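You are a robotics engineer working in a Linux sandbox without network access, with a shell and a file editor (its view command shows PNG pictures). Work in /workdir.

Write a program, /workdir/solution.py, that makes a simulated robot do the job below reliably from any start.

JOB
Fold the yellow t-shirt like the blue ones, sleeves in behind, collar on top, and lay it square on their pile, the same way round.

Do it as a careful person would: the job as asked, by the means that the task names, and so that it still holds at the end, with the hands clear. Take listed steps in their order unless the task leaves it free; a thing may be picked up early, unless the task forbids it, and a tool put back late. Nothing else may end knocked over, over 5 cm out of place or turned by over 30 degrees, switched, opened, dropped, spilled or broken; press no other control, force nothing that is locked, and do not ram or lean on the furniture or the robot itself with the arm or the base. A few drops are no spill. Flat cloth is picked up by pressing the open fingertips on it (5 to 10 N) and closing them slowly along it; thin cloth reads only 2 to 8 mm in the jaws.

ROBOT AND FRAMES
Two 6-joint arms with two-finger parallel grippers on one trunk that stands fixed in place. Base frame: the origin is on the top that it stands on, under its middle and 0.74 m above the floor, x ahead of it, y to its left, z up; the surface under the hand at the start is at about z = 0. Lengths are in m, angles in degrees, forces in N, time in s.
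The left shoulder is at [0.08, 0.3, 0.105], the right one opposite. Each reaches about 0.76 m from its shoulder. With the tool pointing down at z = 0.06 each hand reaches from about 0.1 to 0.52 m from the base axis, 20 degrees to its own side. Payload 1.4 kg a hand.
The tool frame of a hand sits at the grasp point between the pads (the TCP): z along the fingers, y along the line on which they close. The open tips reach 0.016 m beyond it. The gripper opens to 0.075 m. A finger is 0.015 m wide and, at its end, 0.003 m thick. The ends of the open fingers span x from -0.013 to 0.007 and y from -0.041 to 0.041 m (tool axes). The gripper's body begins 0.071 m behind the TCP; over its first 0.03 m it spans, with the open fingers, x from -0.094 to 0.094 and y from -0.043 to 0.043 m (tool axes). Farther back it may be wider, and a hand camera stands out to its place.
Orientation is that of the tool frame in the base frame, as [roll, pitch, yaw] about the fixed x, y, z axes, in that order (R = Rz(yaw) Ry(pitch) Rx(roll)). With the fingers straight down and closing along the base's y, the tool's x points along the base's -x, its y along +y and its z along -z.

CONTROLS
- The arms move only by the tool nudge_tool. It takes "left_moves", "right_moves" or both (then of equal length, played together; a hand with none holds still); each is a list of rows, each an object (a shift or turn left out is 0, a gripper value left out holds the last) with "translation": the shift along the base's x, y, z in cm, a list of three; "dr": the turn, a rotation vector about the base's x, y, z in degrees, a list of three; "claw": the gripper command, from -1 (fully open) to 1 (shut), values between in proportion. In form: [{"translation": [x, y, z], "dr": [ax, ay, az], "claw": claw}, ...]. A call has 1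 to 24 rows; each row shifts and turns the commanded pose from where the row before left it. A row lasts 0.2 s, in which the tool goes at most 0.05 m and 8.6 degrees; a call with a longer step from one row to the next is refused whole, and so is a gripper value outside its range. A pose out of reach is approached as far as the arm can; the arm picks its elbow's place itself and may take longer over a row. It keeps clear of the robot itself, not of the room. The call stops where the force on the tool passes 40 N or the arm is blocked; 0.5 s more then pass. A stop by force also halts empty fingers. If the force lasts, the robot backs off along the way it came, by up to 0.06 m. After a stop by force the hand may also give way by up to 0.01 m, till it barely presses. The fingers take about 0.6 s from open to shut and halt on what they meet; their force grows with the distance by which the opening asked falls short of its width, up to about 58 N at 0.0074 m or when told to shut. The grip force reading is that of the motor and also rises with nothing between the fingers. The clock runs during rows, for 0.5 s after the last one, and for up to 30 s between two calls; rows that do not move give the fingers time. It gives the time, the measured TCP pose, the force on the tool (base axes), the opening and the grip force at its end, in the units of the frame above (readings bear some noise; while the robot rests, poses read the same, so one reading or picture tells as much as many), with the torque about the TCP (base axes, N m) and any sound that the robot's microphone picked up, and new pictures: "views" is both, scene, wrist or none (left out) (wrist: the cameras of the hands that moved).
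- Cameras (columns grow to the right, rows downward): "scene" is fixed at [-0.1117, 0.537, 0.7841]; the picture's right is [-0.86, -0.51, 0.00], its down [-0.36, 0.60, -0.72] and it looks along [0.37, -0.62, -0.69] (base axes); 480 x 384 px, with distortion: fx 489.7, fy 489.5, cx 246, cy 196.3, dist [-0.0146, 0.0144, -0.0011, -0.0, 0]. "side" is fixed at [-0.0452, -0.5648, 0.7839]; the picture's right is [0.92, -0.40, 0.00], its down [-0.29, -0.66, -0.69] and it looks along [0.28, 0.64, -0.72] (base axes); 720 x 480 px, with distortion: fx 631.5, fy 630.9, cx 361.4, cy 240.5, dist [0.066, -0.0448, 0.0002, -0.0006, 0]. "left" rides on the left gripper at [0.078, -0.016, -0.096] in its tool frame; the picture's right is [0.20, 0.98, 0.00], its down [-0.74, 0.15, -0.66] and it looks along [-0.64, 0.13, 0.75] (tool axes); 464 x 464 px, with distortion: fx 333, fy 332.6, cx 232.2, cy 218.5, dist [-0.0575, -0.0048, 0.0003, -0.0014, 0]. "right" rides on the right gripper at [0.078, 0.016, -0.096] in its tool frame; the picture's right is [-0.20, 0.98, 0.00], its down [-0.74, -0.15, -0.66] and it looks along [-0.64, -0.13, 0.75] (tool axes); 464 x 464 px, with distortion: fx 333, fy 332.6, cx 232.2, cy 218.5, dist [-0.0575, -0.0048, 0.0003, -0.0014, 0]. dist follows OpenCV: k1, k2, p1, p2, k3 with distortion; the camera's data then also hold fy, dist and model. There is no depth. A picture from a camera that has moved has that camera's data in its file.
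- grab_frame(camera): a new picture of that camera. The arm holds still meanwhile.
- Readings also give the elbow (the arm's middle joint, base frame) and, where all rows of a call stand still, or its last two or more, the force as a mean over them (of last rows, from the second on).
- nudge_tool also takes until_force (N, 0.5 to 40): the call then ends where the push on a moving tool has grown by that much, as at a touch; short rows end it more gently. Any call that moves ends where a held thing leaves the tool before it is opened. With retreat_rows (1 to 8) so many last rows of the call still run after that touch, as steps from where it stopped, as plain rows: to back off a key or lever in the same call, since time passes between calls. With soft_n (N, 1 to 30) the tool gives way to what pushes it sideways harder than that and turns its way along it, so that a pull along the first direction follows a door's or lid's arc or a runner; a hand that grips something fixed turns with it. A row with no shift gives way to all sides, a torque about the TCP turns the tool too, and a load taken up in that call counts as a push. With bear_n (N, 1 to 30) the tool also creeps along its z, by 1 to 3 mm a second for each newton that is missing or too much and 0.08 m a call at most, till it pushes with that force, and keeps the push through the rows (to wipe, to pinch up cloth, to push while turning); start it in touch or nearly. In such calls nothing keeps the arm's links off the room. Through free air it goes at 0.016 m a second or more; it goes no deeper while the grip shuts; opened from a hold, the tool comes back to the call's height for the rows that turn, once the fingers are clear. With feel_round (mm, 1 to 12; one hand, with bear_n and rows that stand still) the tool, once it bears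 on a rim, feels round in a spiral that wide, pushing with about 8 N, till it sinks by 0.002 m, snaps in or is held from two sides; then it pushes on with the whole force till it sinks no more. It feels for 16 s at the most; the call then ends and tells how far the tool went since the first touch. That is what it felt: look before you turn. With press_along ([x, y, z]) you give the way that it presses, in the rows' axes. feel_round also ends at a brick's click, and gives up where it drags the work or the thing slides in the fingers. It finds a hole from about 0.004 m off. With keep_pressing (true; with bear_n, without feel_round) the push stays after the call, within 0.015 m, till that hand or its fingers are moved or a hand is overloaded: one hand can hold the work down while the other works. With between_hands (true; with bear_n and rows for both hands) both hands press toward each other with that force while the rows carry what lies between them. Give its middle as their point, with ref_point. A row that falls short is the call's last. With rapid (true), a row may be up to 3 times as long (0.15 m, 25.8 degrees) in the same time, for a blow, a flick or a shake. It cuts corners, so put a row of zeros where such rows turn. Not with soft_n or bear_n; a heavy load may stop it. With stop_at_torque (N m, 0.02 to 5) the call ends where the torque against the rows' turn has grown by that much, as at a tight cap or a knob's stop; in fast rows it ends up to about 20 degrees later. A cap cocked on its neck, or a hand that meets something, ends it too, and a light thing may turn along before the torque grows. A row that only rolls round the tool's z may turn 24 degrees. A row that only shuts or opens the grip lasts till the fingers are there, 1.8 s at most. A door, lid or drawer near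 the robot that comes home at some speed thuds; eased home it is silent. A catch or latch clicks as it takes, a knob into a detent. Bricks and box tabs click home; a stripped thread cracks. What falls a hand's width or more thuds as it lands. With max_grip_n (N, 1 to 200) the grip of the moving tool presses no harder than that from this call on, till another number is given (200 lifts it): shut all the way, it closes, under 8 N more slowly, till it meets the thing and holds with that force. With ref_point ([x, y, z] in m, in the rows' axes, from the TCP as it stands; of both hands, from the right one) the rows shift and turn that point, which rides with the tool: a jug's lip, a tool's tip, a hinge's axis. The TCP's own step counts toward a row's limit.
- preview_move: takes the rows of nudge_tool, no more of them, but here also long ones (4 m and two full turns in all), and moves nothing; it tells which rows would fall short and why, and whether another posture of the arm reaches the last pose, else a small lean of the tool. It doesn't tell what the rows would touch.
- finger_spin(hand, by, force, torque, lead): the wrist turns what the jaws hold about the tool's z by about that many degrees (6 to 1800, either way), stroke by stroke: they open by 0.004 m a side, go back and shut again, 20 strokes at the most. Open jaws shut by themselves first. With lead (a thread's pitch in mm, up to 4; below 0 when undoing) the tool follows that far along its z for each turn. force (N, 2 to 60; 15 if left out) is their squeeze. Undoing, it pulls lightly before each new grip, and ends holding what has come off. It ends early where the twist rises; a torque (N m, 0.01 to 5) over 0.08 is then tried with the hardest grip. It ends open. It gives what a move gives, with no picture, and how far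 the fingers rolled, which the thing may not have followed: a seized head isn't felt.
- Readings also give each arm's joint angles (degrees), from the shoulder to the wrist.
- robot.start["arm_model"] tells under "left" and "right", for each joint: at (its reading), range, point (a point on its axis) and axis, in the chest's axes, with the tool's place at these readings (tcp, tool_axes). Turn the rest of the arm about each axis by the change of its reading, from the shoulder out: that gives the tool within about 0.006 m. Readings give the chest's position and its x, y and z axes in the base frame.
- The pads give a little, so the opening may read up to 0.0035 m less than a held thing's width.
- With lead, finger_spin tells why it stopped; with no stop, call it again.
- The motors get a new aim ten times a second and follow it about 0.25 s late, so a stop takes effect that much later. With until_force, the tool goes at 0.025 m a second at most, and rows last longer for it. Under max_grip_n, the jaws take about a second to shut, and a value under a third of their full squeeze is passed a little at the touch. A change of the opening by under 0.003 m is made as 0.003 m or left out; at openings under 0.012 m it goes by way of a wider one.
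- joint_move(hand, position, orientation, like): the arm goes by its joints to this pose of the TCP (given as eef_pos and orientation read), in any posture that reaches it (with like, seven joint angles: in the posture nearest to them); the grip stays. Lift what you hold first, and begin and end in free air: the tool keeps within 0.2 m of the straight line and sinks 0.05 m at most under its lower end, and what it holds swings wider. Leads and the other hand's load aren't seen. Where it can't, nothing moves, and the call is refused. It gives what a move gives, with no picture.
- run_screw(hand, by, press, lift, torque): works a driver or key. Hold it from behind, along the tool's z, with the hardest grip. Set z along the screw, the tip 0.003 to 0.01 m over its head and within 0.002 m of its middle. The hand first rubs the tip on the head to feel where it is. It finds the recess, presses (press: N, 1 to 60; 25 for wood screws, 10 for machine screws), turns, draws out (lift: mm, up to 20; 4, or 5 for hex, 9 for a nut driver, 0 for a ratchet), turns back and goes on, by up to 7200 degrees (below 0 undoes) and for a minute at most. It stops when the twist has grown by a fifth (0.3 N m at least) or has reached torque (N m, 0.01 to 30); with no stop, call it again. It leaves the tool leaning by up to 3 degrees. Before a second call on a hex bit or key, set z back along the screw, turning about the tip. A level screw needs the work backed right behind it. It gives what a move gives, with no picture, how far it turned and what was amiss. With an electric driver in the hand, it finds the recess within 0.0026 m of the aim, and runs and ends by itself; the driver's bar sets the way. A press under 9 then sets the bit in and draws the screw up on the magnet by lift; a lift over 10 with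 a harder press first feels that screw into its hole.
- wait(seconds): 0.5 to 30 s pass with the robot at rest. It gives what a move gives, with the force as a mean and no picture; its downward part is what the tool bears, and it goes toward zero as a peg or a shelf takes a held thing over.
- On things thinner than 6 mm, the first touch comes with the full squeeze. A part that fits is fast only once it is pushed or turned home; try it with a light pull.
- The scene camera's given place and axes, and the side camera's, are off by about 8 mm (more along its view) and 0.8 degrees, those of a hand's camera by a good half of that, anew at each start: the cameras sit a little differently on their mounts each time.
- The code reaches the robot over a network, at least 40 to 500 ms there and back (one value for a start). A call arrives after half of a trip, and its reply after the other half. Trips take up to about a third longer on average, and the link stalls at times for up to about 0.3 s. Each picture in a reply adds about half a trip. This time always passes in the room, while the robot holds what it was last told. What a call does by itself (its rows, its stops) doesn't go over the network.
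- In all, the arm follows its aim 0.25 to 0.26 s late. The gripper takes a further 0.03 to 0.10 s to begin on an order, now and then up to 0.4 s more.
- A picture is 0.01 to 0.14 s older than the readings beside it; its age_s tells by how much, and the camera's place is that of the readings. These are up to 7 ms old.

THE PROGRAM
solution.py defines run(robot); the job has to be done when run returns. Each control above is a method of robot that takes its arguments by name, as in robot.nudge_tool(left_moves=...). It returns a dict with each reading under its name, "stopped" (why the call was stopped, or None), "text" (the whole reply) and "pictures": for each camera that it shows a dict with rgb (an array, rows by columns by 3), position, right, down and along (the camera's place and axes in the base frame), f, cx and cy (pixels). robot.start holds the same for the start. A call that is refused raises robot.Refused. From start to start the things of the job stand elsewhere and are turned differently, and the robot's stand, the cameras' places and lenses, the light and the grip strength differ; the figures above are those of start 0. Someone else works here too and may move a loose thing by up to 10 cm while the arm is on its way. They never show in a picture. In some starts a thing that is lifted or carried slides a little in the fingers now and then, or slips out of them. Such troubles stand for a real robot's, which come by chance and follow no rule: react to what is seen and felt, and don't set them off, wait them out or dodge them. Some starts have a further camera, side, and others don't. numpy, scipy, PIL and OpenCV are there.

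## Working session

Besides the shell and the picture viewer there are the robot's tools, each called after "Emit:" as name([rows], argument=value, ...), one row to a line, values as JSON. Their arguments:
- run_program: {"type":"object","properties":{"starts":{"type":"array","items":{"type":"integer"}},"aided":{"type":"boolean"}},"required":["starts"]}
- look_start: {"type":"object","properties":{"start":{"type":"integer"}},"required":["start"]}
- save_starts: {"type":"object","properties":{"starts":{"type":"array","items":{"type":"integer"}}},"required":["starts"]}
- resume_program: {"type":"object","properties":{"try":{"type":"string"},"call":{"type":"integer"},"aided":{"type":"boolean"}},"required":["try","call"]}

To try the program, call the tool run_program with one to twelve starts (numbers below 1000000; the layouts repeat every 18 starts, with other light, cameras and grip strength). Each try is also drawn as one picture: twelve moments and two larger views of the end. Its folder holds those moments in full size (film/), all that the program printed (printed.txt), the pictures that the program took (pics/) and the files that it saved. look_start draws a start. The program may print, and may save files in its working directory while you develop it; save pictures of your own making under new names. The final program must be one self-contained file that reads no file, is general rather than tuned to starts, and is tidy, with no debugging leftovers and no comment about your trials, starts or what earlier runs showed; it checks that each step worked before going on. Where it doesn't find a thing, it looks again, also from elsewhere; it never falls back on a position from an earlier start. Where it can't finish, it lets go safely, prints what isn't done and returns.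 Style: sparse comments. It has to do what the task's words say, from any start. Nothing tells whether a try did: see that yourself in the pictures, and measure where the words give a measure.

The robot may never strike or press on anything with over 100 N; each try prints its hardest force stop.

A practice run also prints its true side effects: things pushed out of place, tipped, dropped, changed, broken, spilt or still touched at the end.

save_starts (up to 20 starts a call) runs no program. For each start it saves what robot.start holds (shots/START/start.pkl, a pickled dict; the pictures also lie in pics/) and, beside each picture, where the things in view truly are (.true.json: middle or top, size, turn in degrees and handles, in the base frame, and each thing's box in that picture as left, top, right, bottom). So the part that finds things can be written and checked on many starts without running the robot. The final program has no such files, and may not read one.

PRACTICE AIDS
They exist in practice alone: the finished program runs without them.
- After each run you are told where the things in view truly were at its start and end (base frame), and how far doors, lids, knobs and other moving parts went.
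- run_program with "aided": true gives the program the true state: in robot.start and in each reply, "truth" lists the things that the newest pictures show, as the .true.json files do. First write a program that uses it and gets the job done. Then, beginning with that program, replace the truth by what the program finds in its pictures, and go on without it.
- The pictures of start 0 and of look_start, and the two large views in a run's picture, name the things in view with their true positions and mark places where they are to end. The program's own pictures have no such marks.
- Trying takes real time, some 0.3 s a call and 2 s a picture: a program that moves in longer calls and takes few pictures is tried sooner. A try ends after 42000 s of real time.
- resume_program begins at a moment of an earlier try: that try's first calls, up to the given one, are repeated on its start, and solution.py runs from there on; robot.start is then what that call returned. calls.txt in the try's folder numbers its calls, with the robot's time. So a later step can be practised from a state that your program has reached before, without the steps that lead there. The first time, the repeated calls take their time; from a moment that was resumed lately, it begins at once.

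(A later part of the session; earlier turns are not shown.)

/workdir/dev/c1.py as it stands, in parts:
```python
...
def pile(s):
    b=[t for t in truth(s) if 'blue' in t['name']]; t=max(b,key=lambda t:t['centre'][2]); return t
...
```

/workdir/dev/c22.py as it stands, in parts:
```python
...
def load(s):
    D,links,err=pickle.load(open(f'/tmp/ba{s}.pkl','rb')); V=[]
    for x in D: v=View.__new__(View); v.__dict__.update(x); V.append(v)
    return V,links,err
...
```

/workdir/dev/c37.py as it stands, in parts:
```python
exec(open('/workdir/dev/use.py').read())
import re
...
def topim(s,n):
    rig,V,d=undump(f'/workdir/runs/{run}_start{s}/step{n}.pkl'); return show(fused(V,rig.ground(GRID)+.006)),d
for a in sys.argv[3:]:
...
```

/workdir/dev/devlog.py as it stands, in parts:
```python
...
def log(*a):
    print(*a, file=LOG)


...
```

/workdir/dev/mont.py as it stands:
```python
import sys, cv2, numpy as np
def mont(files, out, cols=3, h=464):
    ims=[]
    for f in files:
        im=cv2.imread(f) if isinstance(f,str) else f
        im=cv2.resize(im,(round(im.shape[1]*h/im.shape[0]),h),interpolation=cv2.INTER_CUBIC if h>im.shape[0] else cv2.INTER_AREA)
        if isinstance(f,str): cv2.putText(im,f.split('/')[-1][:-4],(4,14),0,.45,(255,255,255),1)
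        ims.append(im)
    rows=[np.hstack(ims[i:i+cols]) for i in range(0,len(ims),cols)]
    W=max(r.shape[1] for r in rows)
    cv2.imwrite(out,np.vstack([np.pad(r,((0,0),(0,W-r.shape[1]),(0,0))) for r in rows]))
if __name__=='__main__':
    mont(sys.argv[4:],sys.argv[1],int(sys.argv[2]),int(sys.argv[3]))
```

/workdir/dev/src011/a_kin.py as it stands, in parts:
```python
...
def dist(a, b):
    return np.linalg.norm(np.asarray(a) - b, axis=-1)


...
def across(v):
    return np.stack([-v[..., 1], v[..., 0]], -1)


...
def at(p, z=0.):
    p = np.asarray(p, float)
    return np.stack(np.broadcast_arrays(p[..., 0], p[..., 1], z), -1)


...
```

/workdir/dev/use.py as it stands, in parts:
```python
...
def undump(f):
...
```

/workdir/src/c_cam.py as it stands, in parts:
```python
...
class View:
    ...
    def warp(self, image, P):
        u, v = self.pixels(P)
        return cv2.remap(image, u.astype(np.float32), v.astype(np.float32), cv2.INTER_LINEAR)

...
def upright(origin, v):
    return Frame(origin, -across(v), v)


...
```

```bash
cd /workdir; ls runs/016_start205/pics | grep png | head -40 | tr '\n' ' '; head -40 runs/016_start205/calls.txt | tr '\n' ';'; sed -n 1,14p runs/016_start205/log.txt | cut -c1-60
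```

```text
000_left.png 000_right.png 000_scene.png 000_side.png 001_left.png 001_right.png 003_left.png 003_right.png 006_left.png 006_right.png 007_left.png 007_right.png 009_left.png 009_right.png 011_left.png 011_right.png 016_left.png 016_right.png 017_left.png 017_right.png 019_scene.png 020_scene.png 022_left.png 022_right.png 024_left.png 024_right.png 029_left.png 029_right.png 030_left.png 030_right.png 032_scene.png 033_scene.png 036_left.png 036_right.png 037_left.png 037_right.png 040_left.png 040_right.png 041_left.png 041_right.png 1 5.6 s nudge_tool;2 8.6 s nudge_tool;3 14.6 s nudge_tool;4 16.6 s nudge_tool;5 22.5 s nudge_tool;6 33.9 s nudge_tool;7 37.2 s nudge_tool;8 39.8 s preview_move;9 45.4 s nudge_tool;10 47.8 s nudge_tool;11 51.2 s nudge_tool;12 57.1 s nudge_tool;13 62.9 s nudge_tool;14 64.6 s nudge_tool;15 70.4 s nudge_tool;16 74.0 s nudge_tool;17 76.6 s preview_move;18 82.2 s nudge_tool;19 86.4 s nudge_tool;20 89.8 s nudge_tool;21 95.7 s nudge_tool;22 100.2 s nudge_tool;23 106.4 s nudge_tool;24 107.6 s nudge_tool;25 111.0 s nudge_tool;26 115.5 s preview_move;27 120.0 s nudge_tool;28 123.7 s nudge_tool;29 129.6 s nudge_tool;30 135.4 s nudge_tool;31 137.3 s nudge_tool;32 141.1 s nudge_tool;33 144.7 s nudge_tool;34 150.9 s preview_move;35 151.8 s preview_move;36 152.3 s preview_move;37 154.2 s preview_move;38 154.9 s preview_move;39 155.6 s preview_move;40 158.2 s preview_move;     0 + 19s t=5.6 n=23 l [0.16  0.127 0.438] F[1 1 2] op 0.
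    20 + 11s t=8.6 n=8 l [0.255 0.07  0.404] F[-2  0 -2] op 
    31 + 18s t=14.6 n=24 l [0.252 0.155 0.227] F[ 1 -1  3] o
    49 + 10s t=16.6 n=6 l [0.267 0.174 0.217] F[0 0 0] op 0.
    59 + 22s t=22.5 n=24 l [0.263 0.194 0.214] F[ 0 -1  0] o
    99 + 34s t=33.9 n=16 l [0.172 0.004 0.368] F[-1  1 -3] o
   135 + 12s t=37.2 n=7 l [0.156 0.115 0.413] F[1 0 3] op 0.
PILE [0.476 0.102] [ 0.492 -0.87 ] [0.15  0.176]
NOTE 0 views 4 hidden 0 cpu 12 (0.23, 0.082)
LIE area 0.027 error 23.8 flap 0.53 wrinkles 148 rough 7.61 
LAY span 0.000 cost 0.0
plan {'right': (array([ 0.318, -0.082]), -174.0)} margin 0.0
   157 + 19s t=45.4 n=24 l [0.29  0.316 0.325] F[-1 -1  1] o
   176 + 30s t=47.8 n=8 l [0.283 0.392 0.312] F[ 0 -1  2] op
```

```bash
cd /workdir; cat > dev/c38.py <<'E'
"""pictures taken during op n: RUN H cams start:n,n"""
import sys,os,glob,cv2,numpy as np
sys.path.insert(0,'/workdir/dev'); from mont import mont
def ops(run,s):
    k=0; out=[[]]
    for l in open(f'/workdir/runs/{run}_start{s}/log.txt'):
        if l.startswith('NOTE'): out.append([])
        if ' t=' in l and ' n=' in l or 'JOINT MOVE' in l or l.startswith('  GRAB'): k+=1; out[-1].append((k,l))
    return out[1:]
if __name__=='__main__':
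    run,H,cams=sys.argv[1],int(sys.argv[2]),sys.argv[3]; ims=[]
    for a in sys.argv[4:]:
        s,ns=a.split(':'); O=ops(run,s)
        for n in ns.split(','):
            cs=cams
            if n[-1] in 'lrs': cs=n[-1]; n=n[:-1]
            for c in cs:
                name=dict(l='left',r='right',s='scene',d='side')[c]
                for k,l in O[int(n)]:
                    f=f'/workdir/runs/{run}_start{s}/pics/{k:03d}_{name}.png'
                    if os.path.exists(f) and (c in 'sd' or l.count('op 0.07')<2):
                        im=cv2.imread(f)
                        if c in 'lr' and 'Z' in os.environ: im=np.ascontiguousarray(im[60:380,70:390])
                        cv2.putText(im,f'{s}.{n} {c}{k}',(4,22),0,.8,(255,255,255),2); ims.append(im)
    mont(ims,'/workdir/v/a.png',int(os.environ.get('C',6)),H)
E
Z=1 C=6 python3 dev/c38.py 016 310 l 205:7l,8l,10l,7r 196:10l,11l,10r 215:8r,10l 202:11l,12r 208:6l
```

```text
(no output)
```

View /workdir/v/a.png

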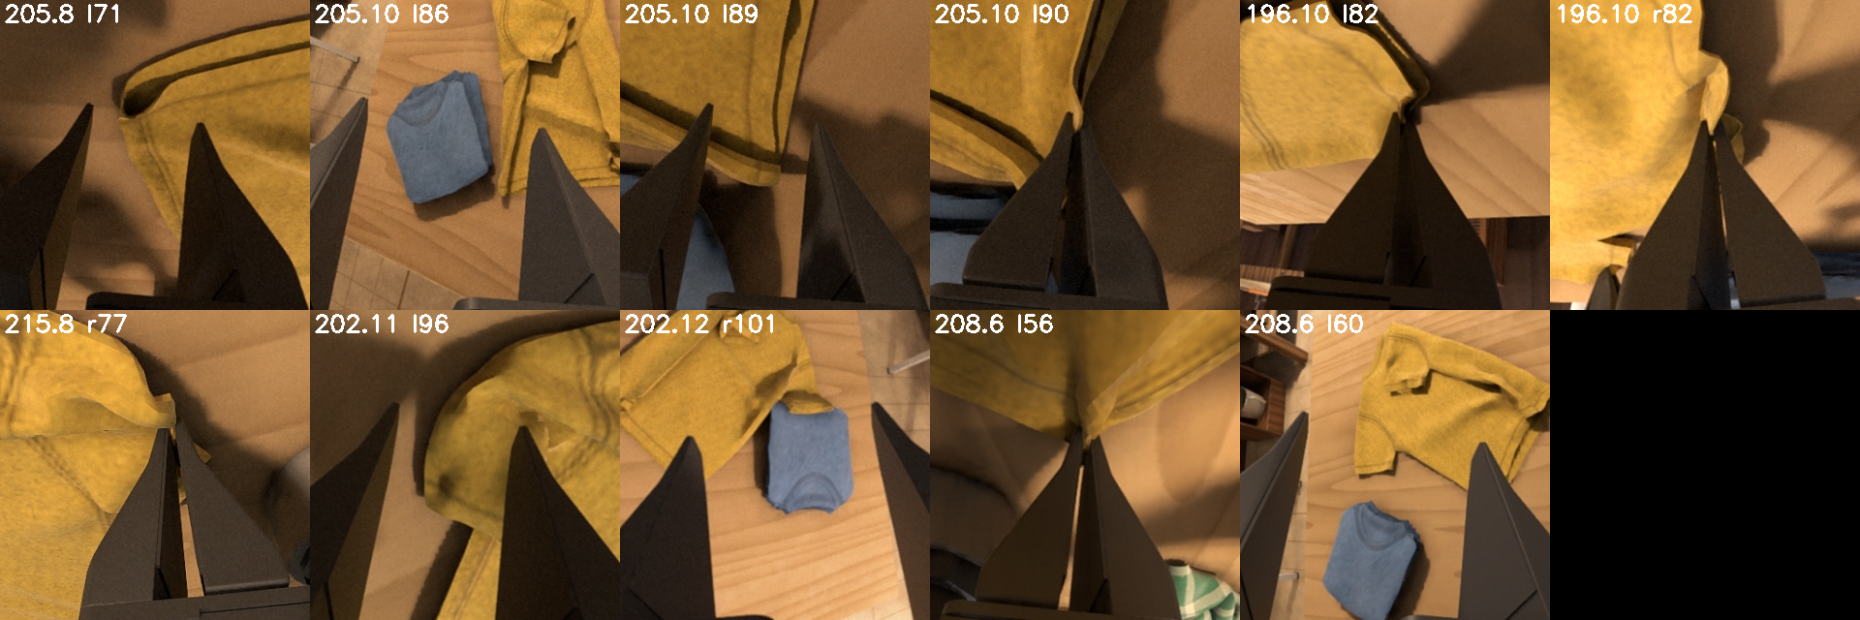

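```bash
cd /workdir; cat > dev/c38.py <<'E'
"""pictures taken during op n: RUN H cams start:n,n (suffix l/r/s picks the camera)"""
import sys,os,glob,cv2,json,pickle,numpy as np
sys.path.insert(0,'/workdir/dev'); from mont import mont
def spans(run,s):
    D=f'/workdir/runs/{run}_start{s}'; P=sorted((int(os.path.basename(f).split('_')[0]),json.load(open(f))['position']) for f in glob.glob(D+'/pics/*_left.json'))
    out=[]; k0=0
    for n in range(len(glob.glob(D+'/step*.pkl'))):
        V=[v for v in pickle.load(open(f'{D}/step{n}.pkl','rb'))['views'] if v['name']=='left']; ks=[]
        for v in V:
            k0=next(k for k,p in P if k>k0 and np.abs(np.array(p)-v['read'][0]).max()<2e-4); ks.append(k0)
        out.append(ks)
    return [(a[-1],b[0]) for a,b in zip(out,out[1:]+[[9999]])]
if __name__=='__main__':
    run,H,cams=sys.argv[1],int(sys.argv[2]),sys.argv[3]; ims=[]
    for a in sys.argv[4:]:
        s,ns=a.split(':'); O=spans(run,s)
        for n in ns.split(','):
            cs=cams
            if n[-1] in 'lrsd': cs=n[-1]; n=n[:-1]
            for c in cs:
                name=dict(l='left',r='right',s='scene',d='side')[c]
                ks=[k for k in range(O[int(n)][0]+1,min(O[int(n)][1],O[int(n)][0]+40)) if os.path.exists(f'/workdir/runs/{run}_start{s}/pics/{k:03d}_{name}.png')]
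                for k in ks[-2:] if c in 'lr' else ks:
                    im=cv2.imread(f'/workdir/runs/{run}_start{s}/pics/{k:03d}_{name}.png')
                    if c in 'lr' and 'Z' in os.environ: im=np.ascontiguousarray(im[60:380,70:390])
                    cv2.putText(im,f'{s}.{n} {c}{k}',(4,22),0,.8,(255,255,255),2); ims.append(im)
    mont(ims,'/workdir/v/a.png',int(os.environ.get('C',6)),H)
E
Z=1 C=6 python3 dev/c38.py 016 310 l 205:7l,8l,10l,7r 196:10l,11l,10r 215:8r,10l 202:11l,12r 208:6l
```

```text
(no output)
```

View /workdir/v/a.png

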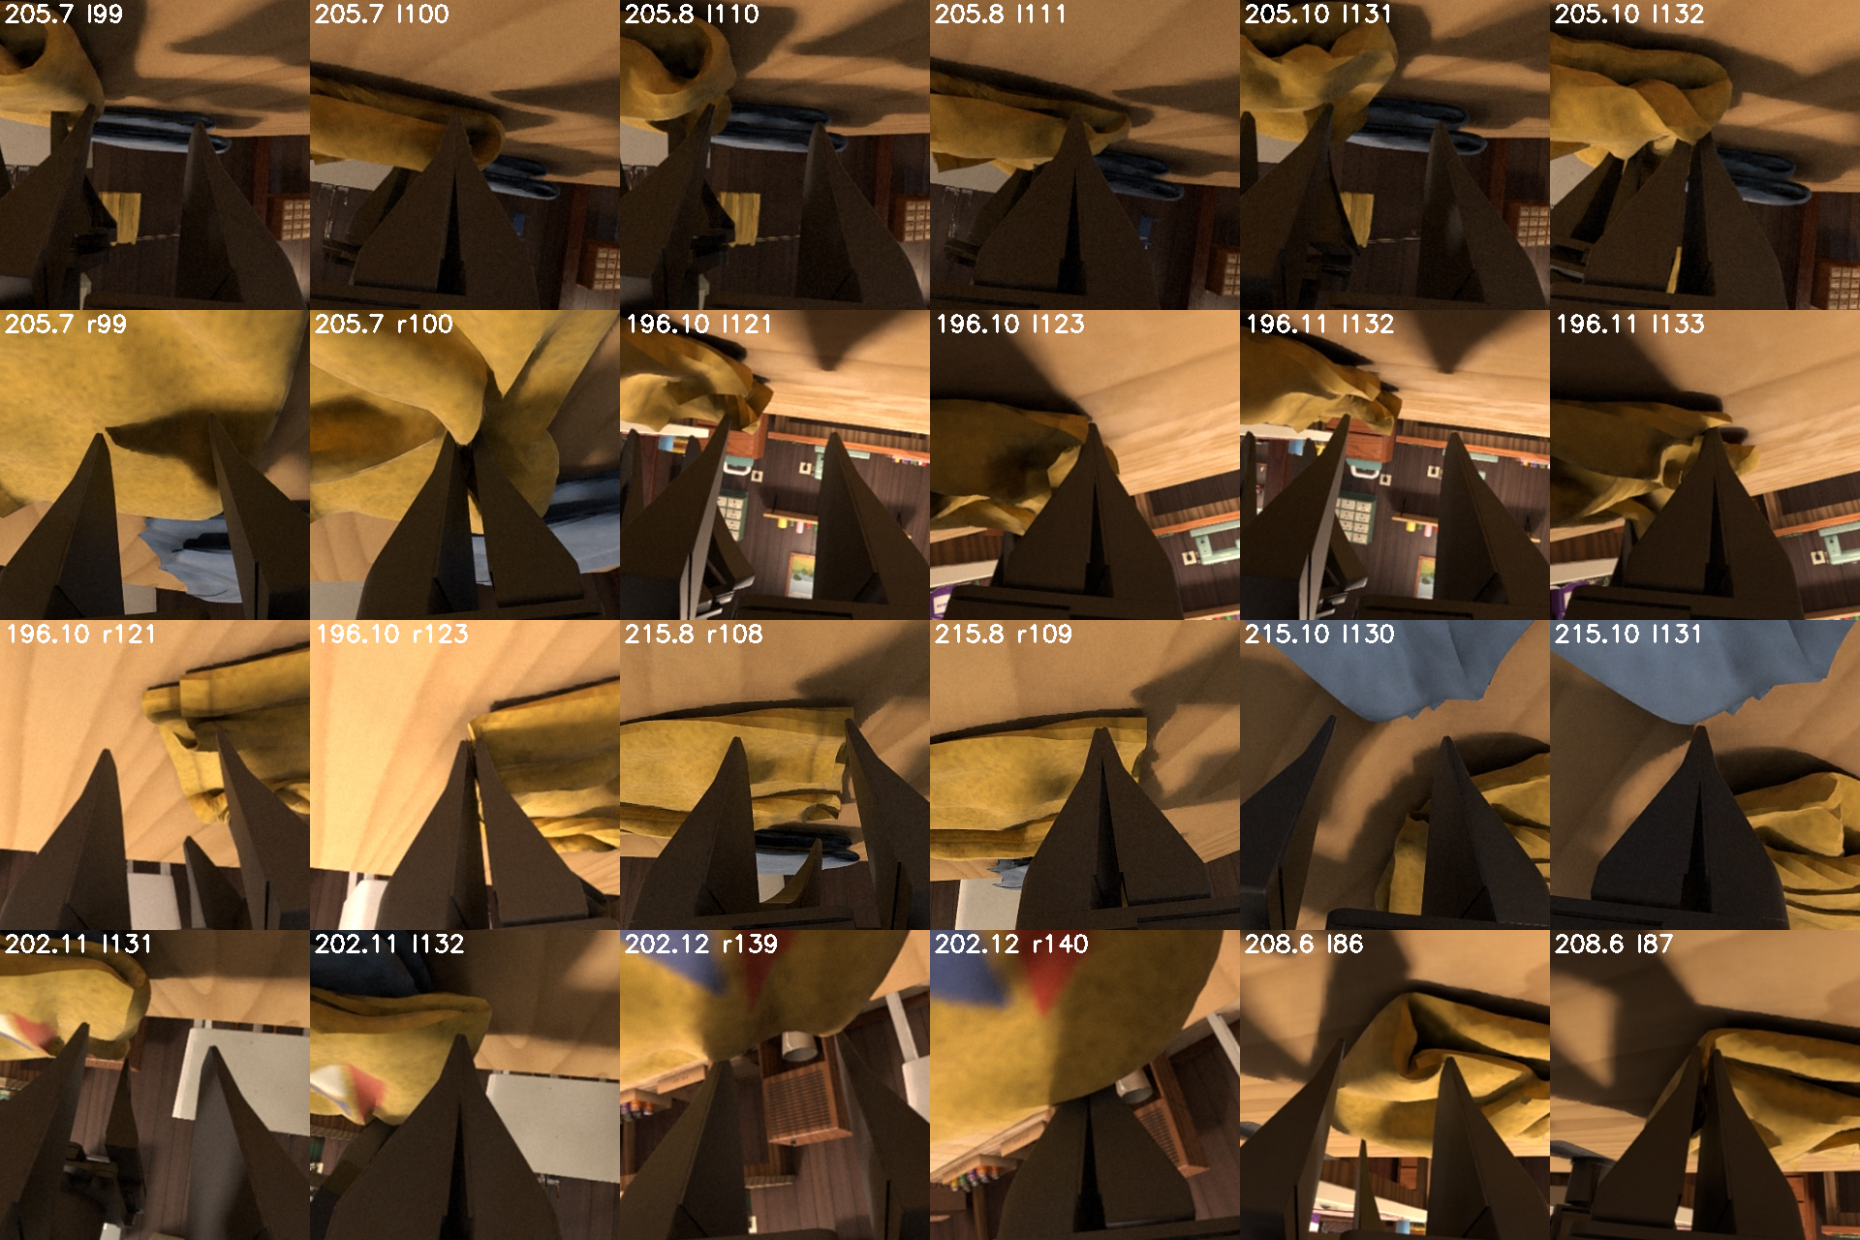

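```bash
cd /workdir; cat > dev/c39.py <<'E'
"""raw overhead views, cropped round the shirt: RUN H z start:n,n"""
exec(open('/workdir/dev/use.py').read())
run,H,z=sys.argv[1],int(sys.argv[2]),float(sys.argv[3]); ims=[]; R=float(os.environ.get('R',.15))
for a in sys.argv[4:]:
    s,ns=a.split(':')
    for n in ns.split(','):
        rig,V,d=undump(f'/workdir/runs/{run}_start{s}/step{n}.pkl'); c=np.array(d['centre'])
        way=rig.pile.way; g=np.linspace(-R,R,H); P=at(c+g[None,:,None]*-across(way)+g[::-1,None,None]*way,z)
        V=sorted(V,key=lambda v:dist(v.eye[:2],c)-(v.warp(v.open,P).mean()))
        for v in V[:int(os.environ.get('N',2))]:
            im=np.ascontiguousarray(v.warp(v.rgb,P)[...,::-1]); im=np.clip(im*(150/np.median(im[...,1][H//3:-H//3,H//3:-H//3])),0,255).astype(np.uint8)
            F=upright(rig.pile.middle,way); q=np.array([F(p) for p in ((-.09,-.1),(.09,-.1),(.09,.1),(-.09,.1))])-c
            if z>.04: cv2.polylines(im,[(np.c_[q@-across(way),-q@way]/R*H/2+H/2).astype(np.int32)],1,(255,255,255),1)
            cv2.putText(im,f'{s}.{n}',(4,18),0,.6,(255,255,255),2); ims.append(im)
mont(ims,'/workdir/v/a.png',int(os.environ.get('C',6)),H)
E
python3 dev/c39.py 016 310 .065 202:11 208:7 193:11,12 188:11 182:12; cp v/a.png v/b.png; python3 - <<'E'
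import cv2
im=cv2.imread('/workdir/runs/016_start193/film.png'); print(im.shape)
E
ls runs/016_start193/film
```

```text
(1000, 1280, 3)
00_0s.png
01_43s.png
02_68s.png
03_111s.png
04_162s.png
05_198s.png
06_267s.png
07_313s.png
08_388s.png
09_471s.png
10_504s.png
11_535s.png
```

View /workdir/v/b.png

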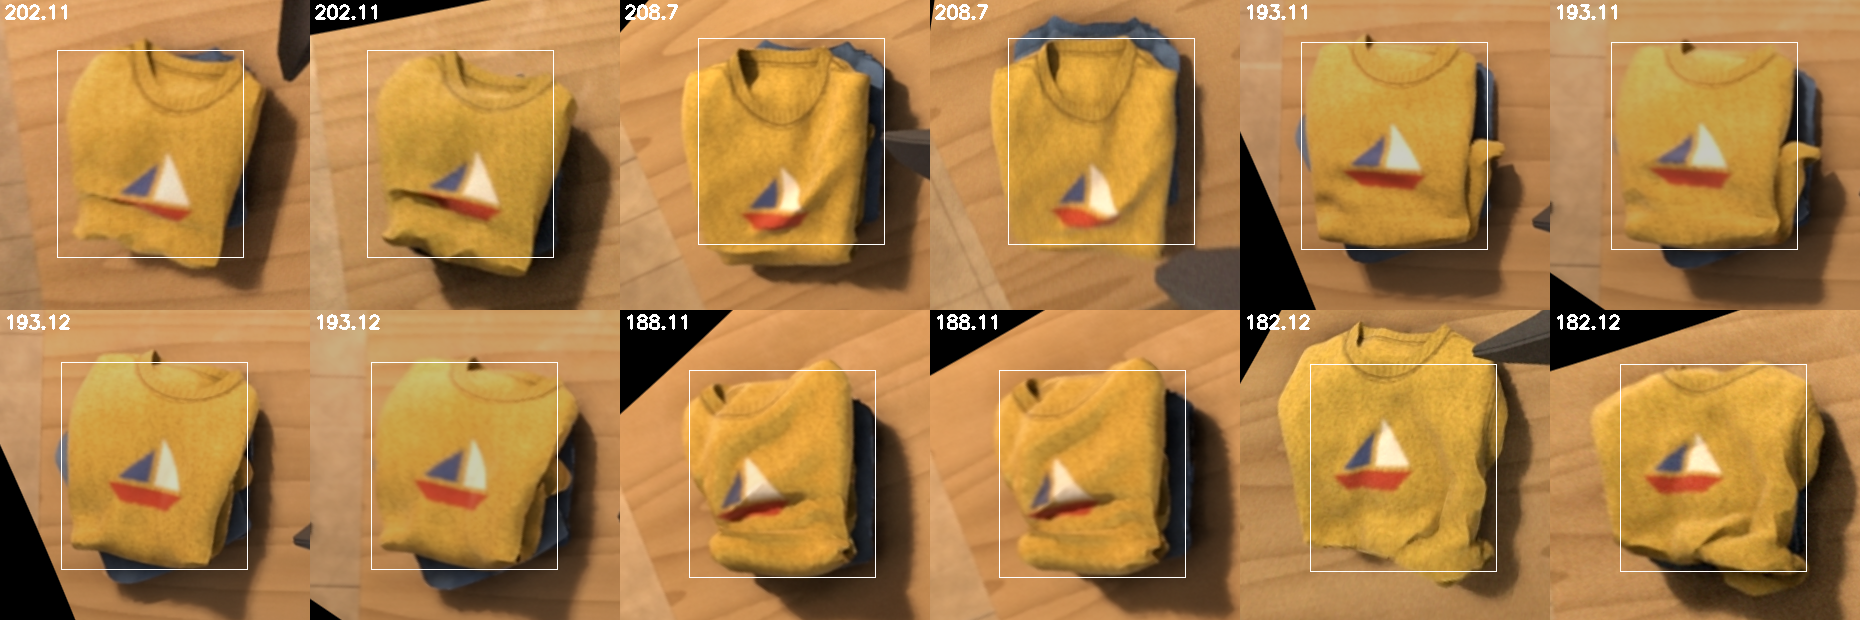

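View /workdir/runs/016_start193/film.png

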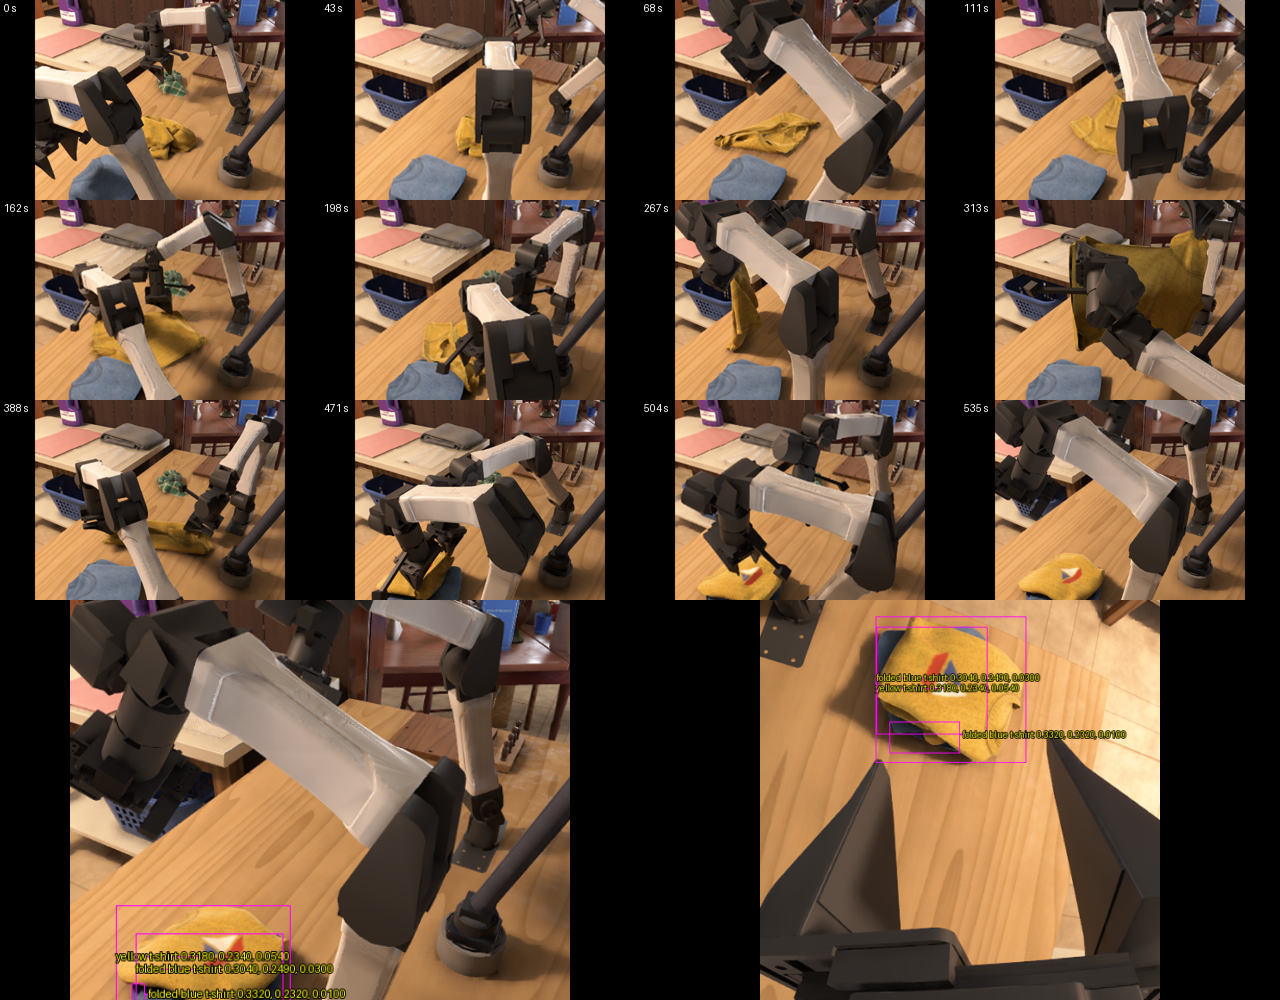

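```bash
cd /workdir; ls; wc -l src/*.py dev/x5.py dev/devlog.py
```

```text
__pycache__
dev
mk.sh
mk2.sh
pics
runs
shots
solution.py
src
start0
v
  136 src/a_kin.py
  227 src/b_plan.py
  301 src/c_cam.py
  265 src/d_rig.py
  201 src/e_shirt.py
  446 src/f_job.py
   50 dev/x5.py
   43 dev/devlog.py
 1669 total
```

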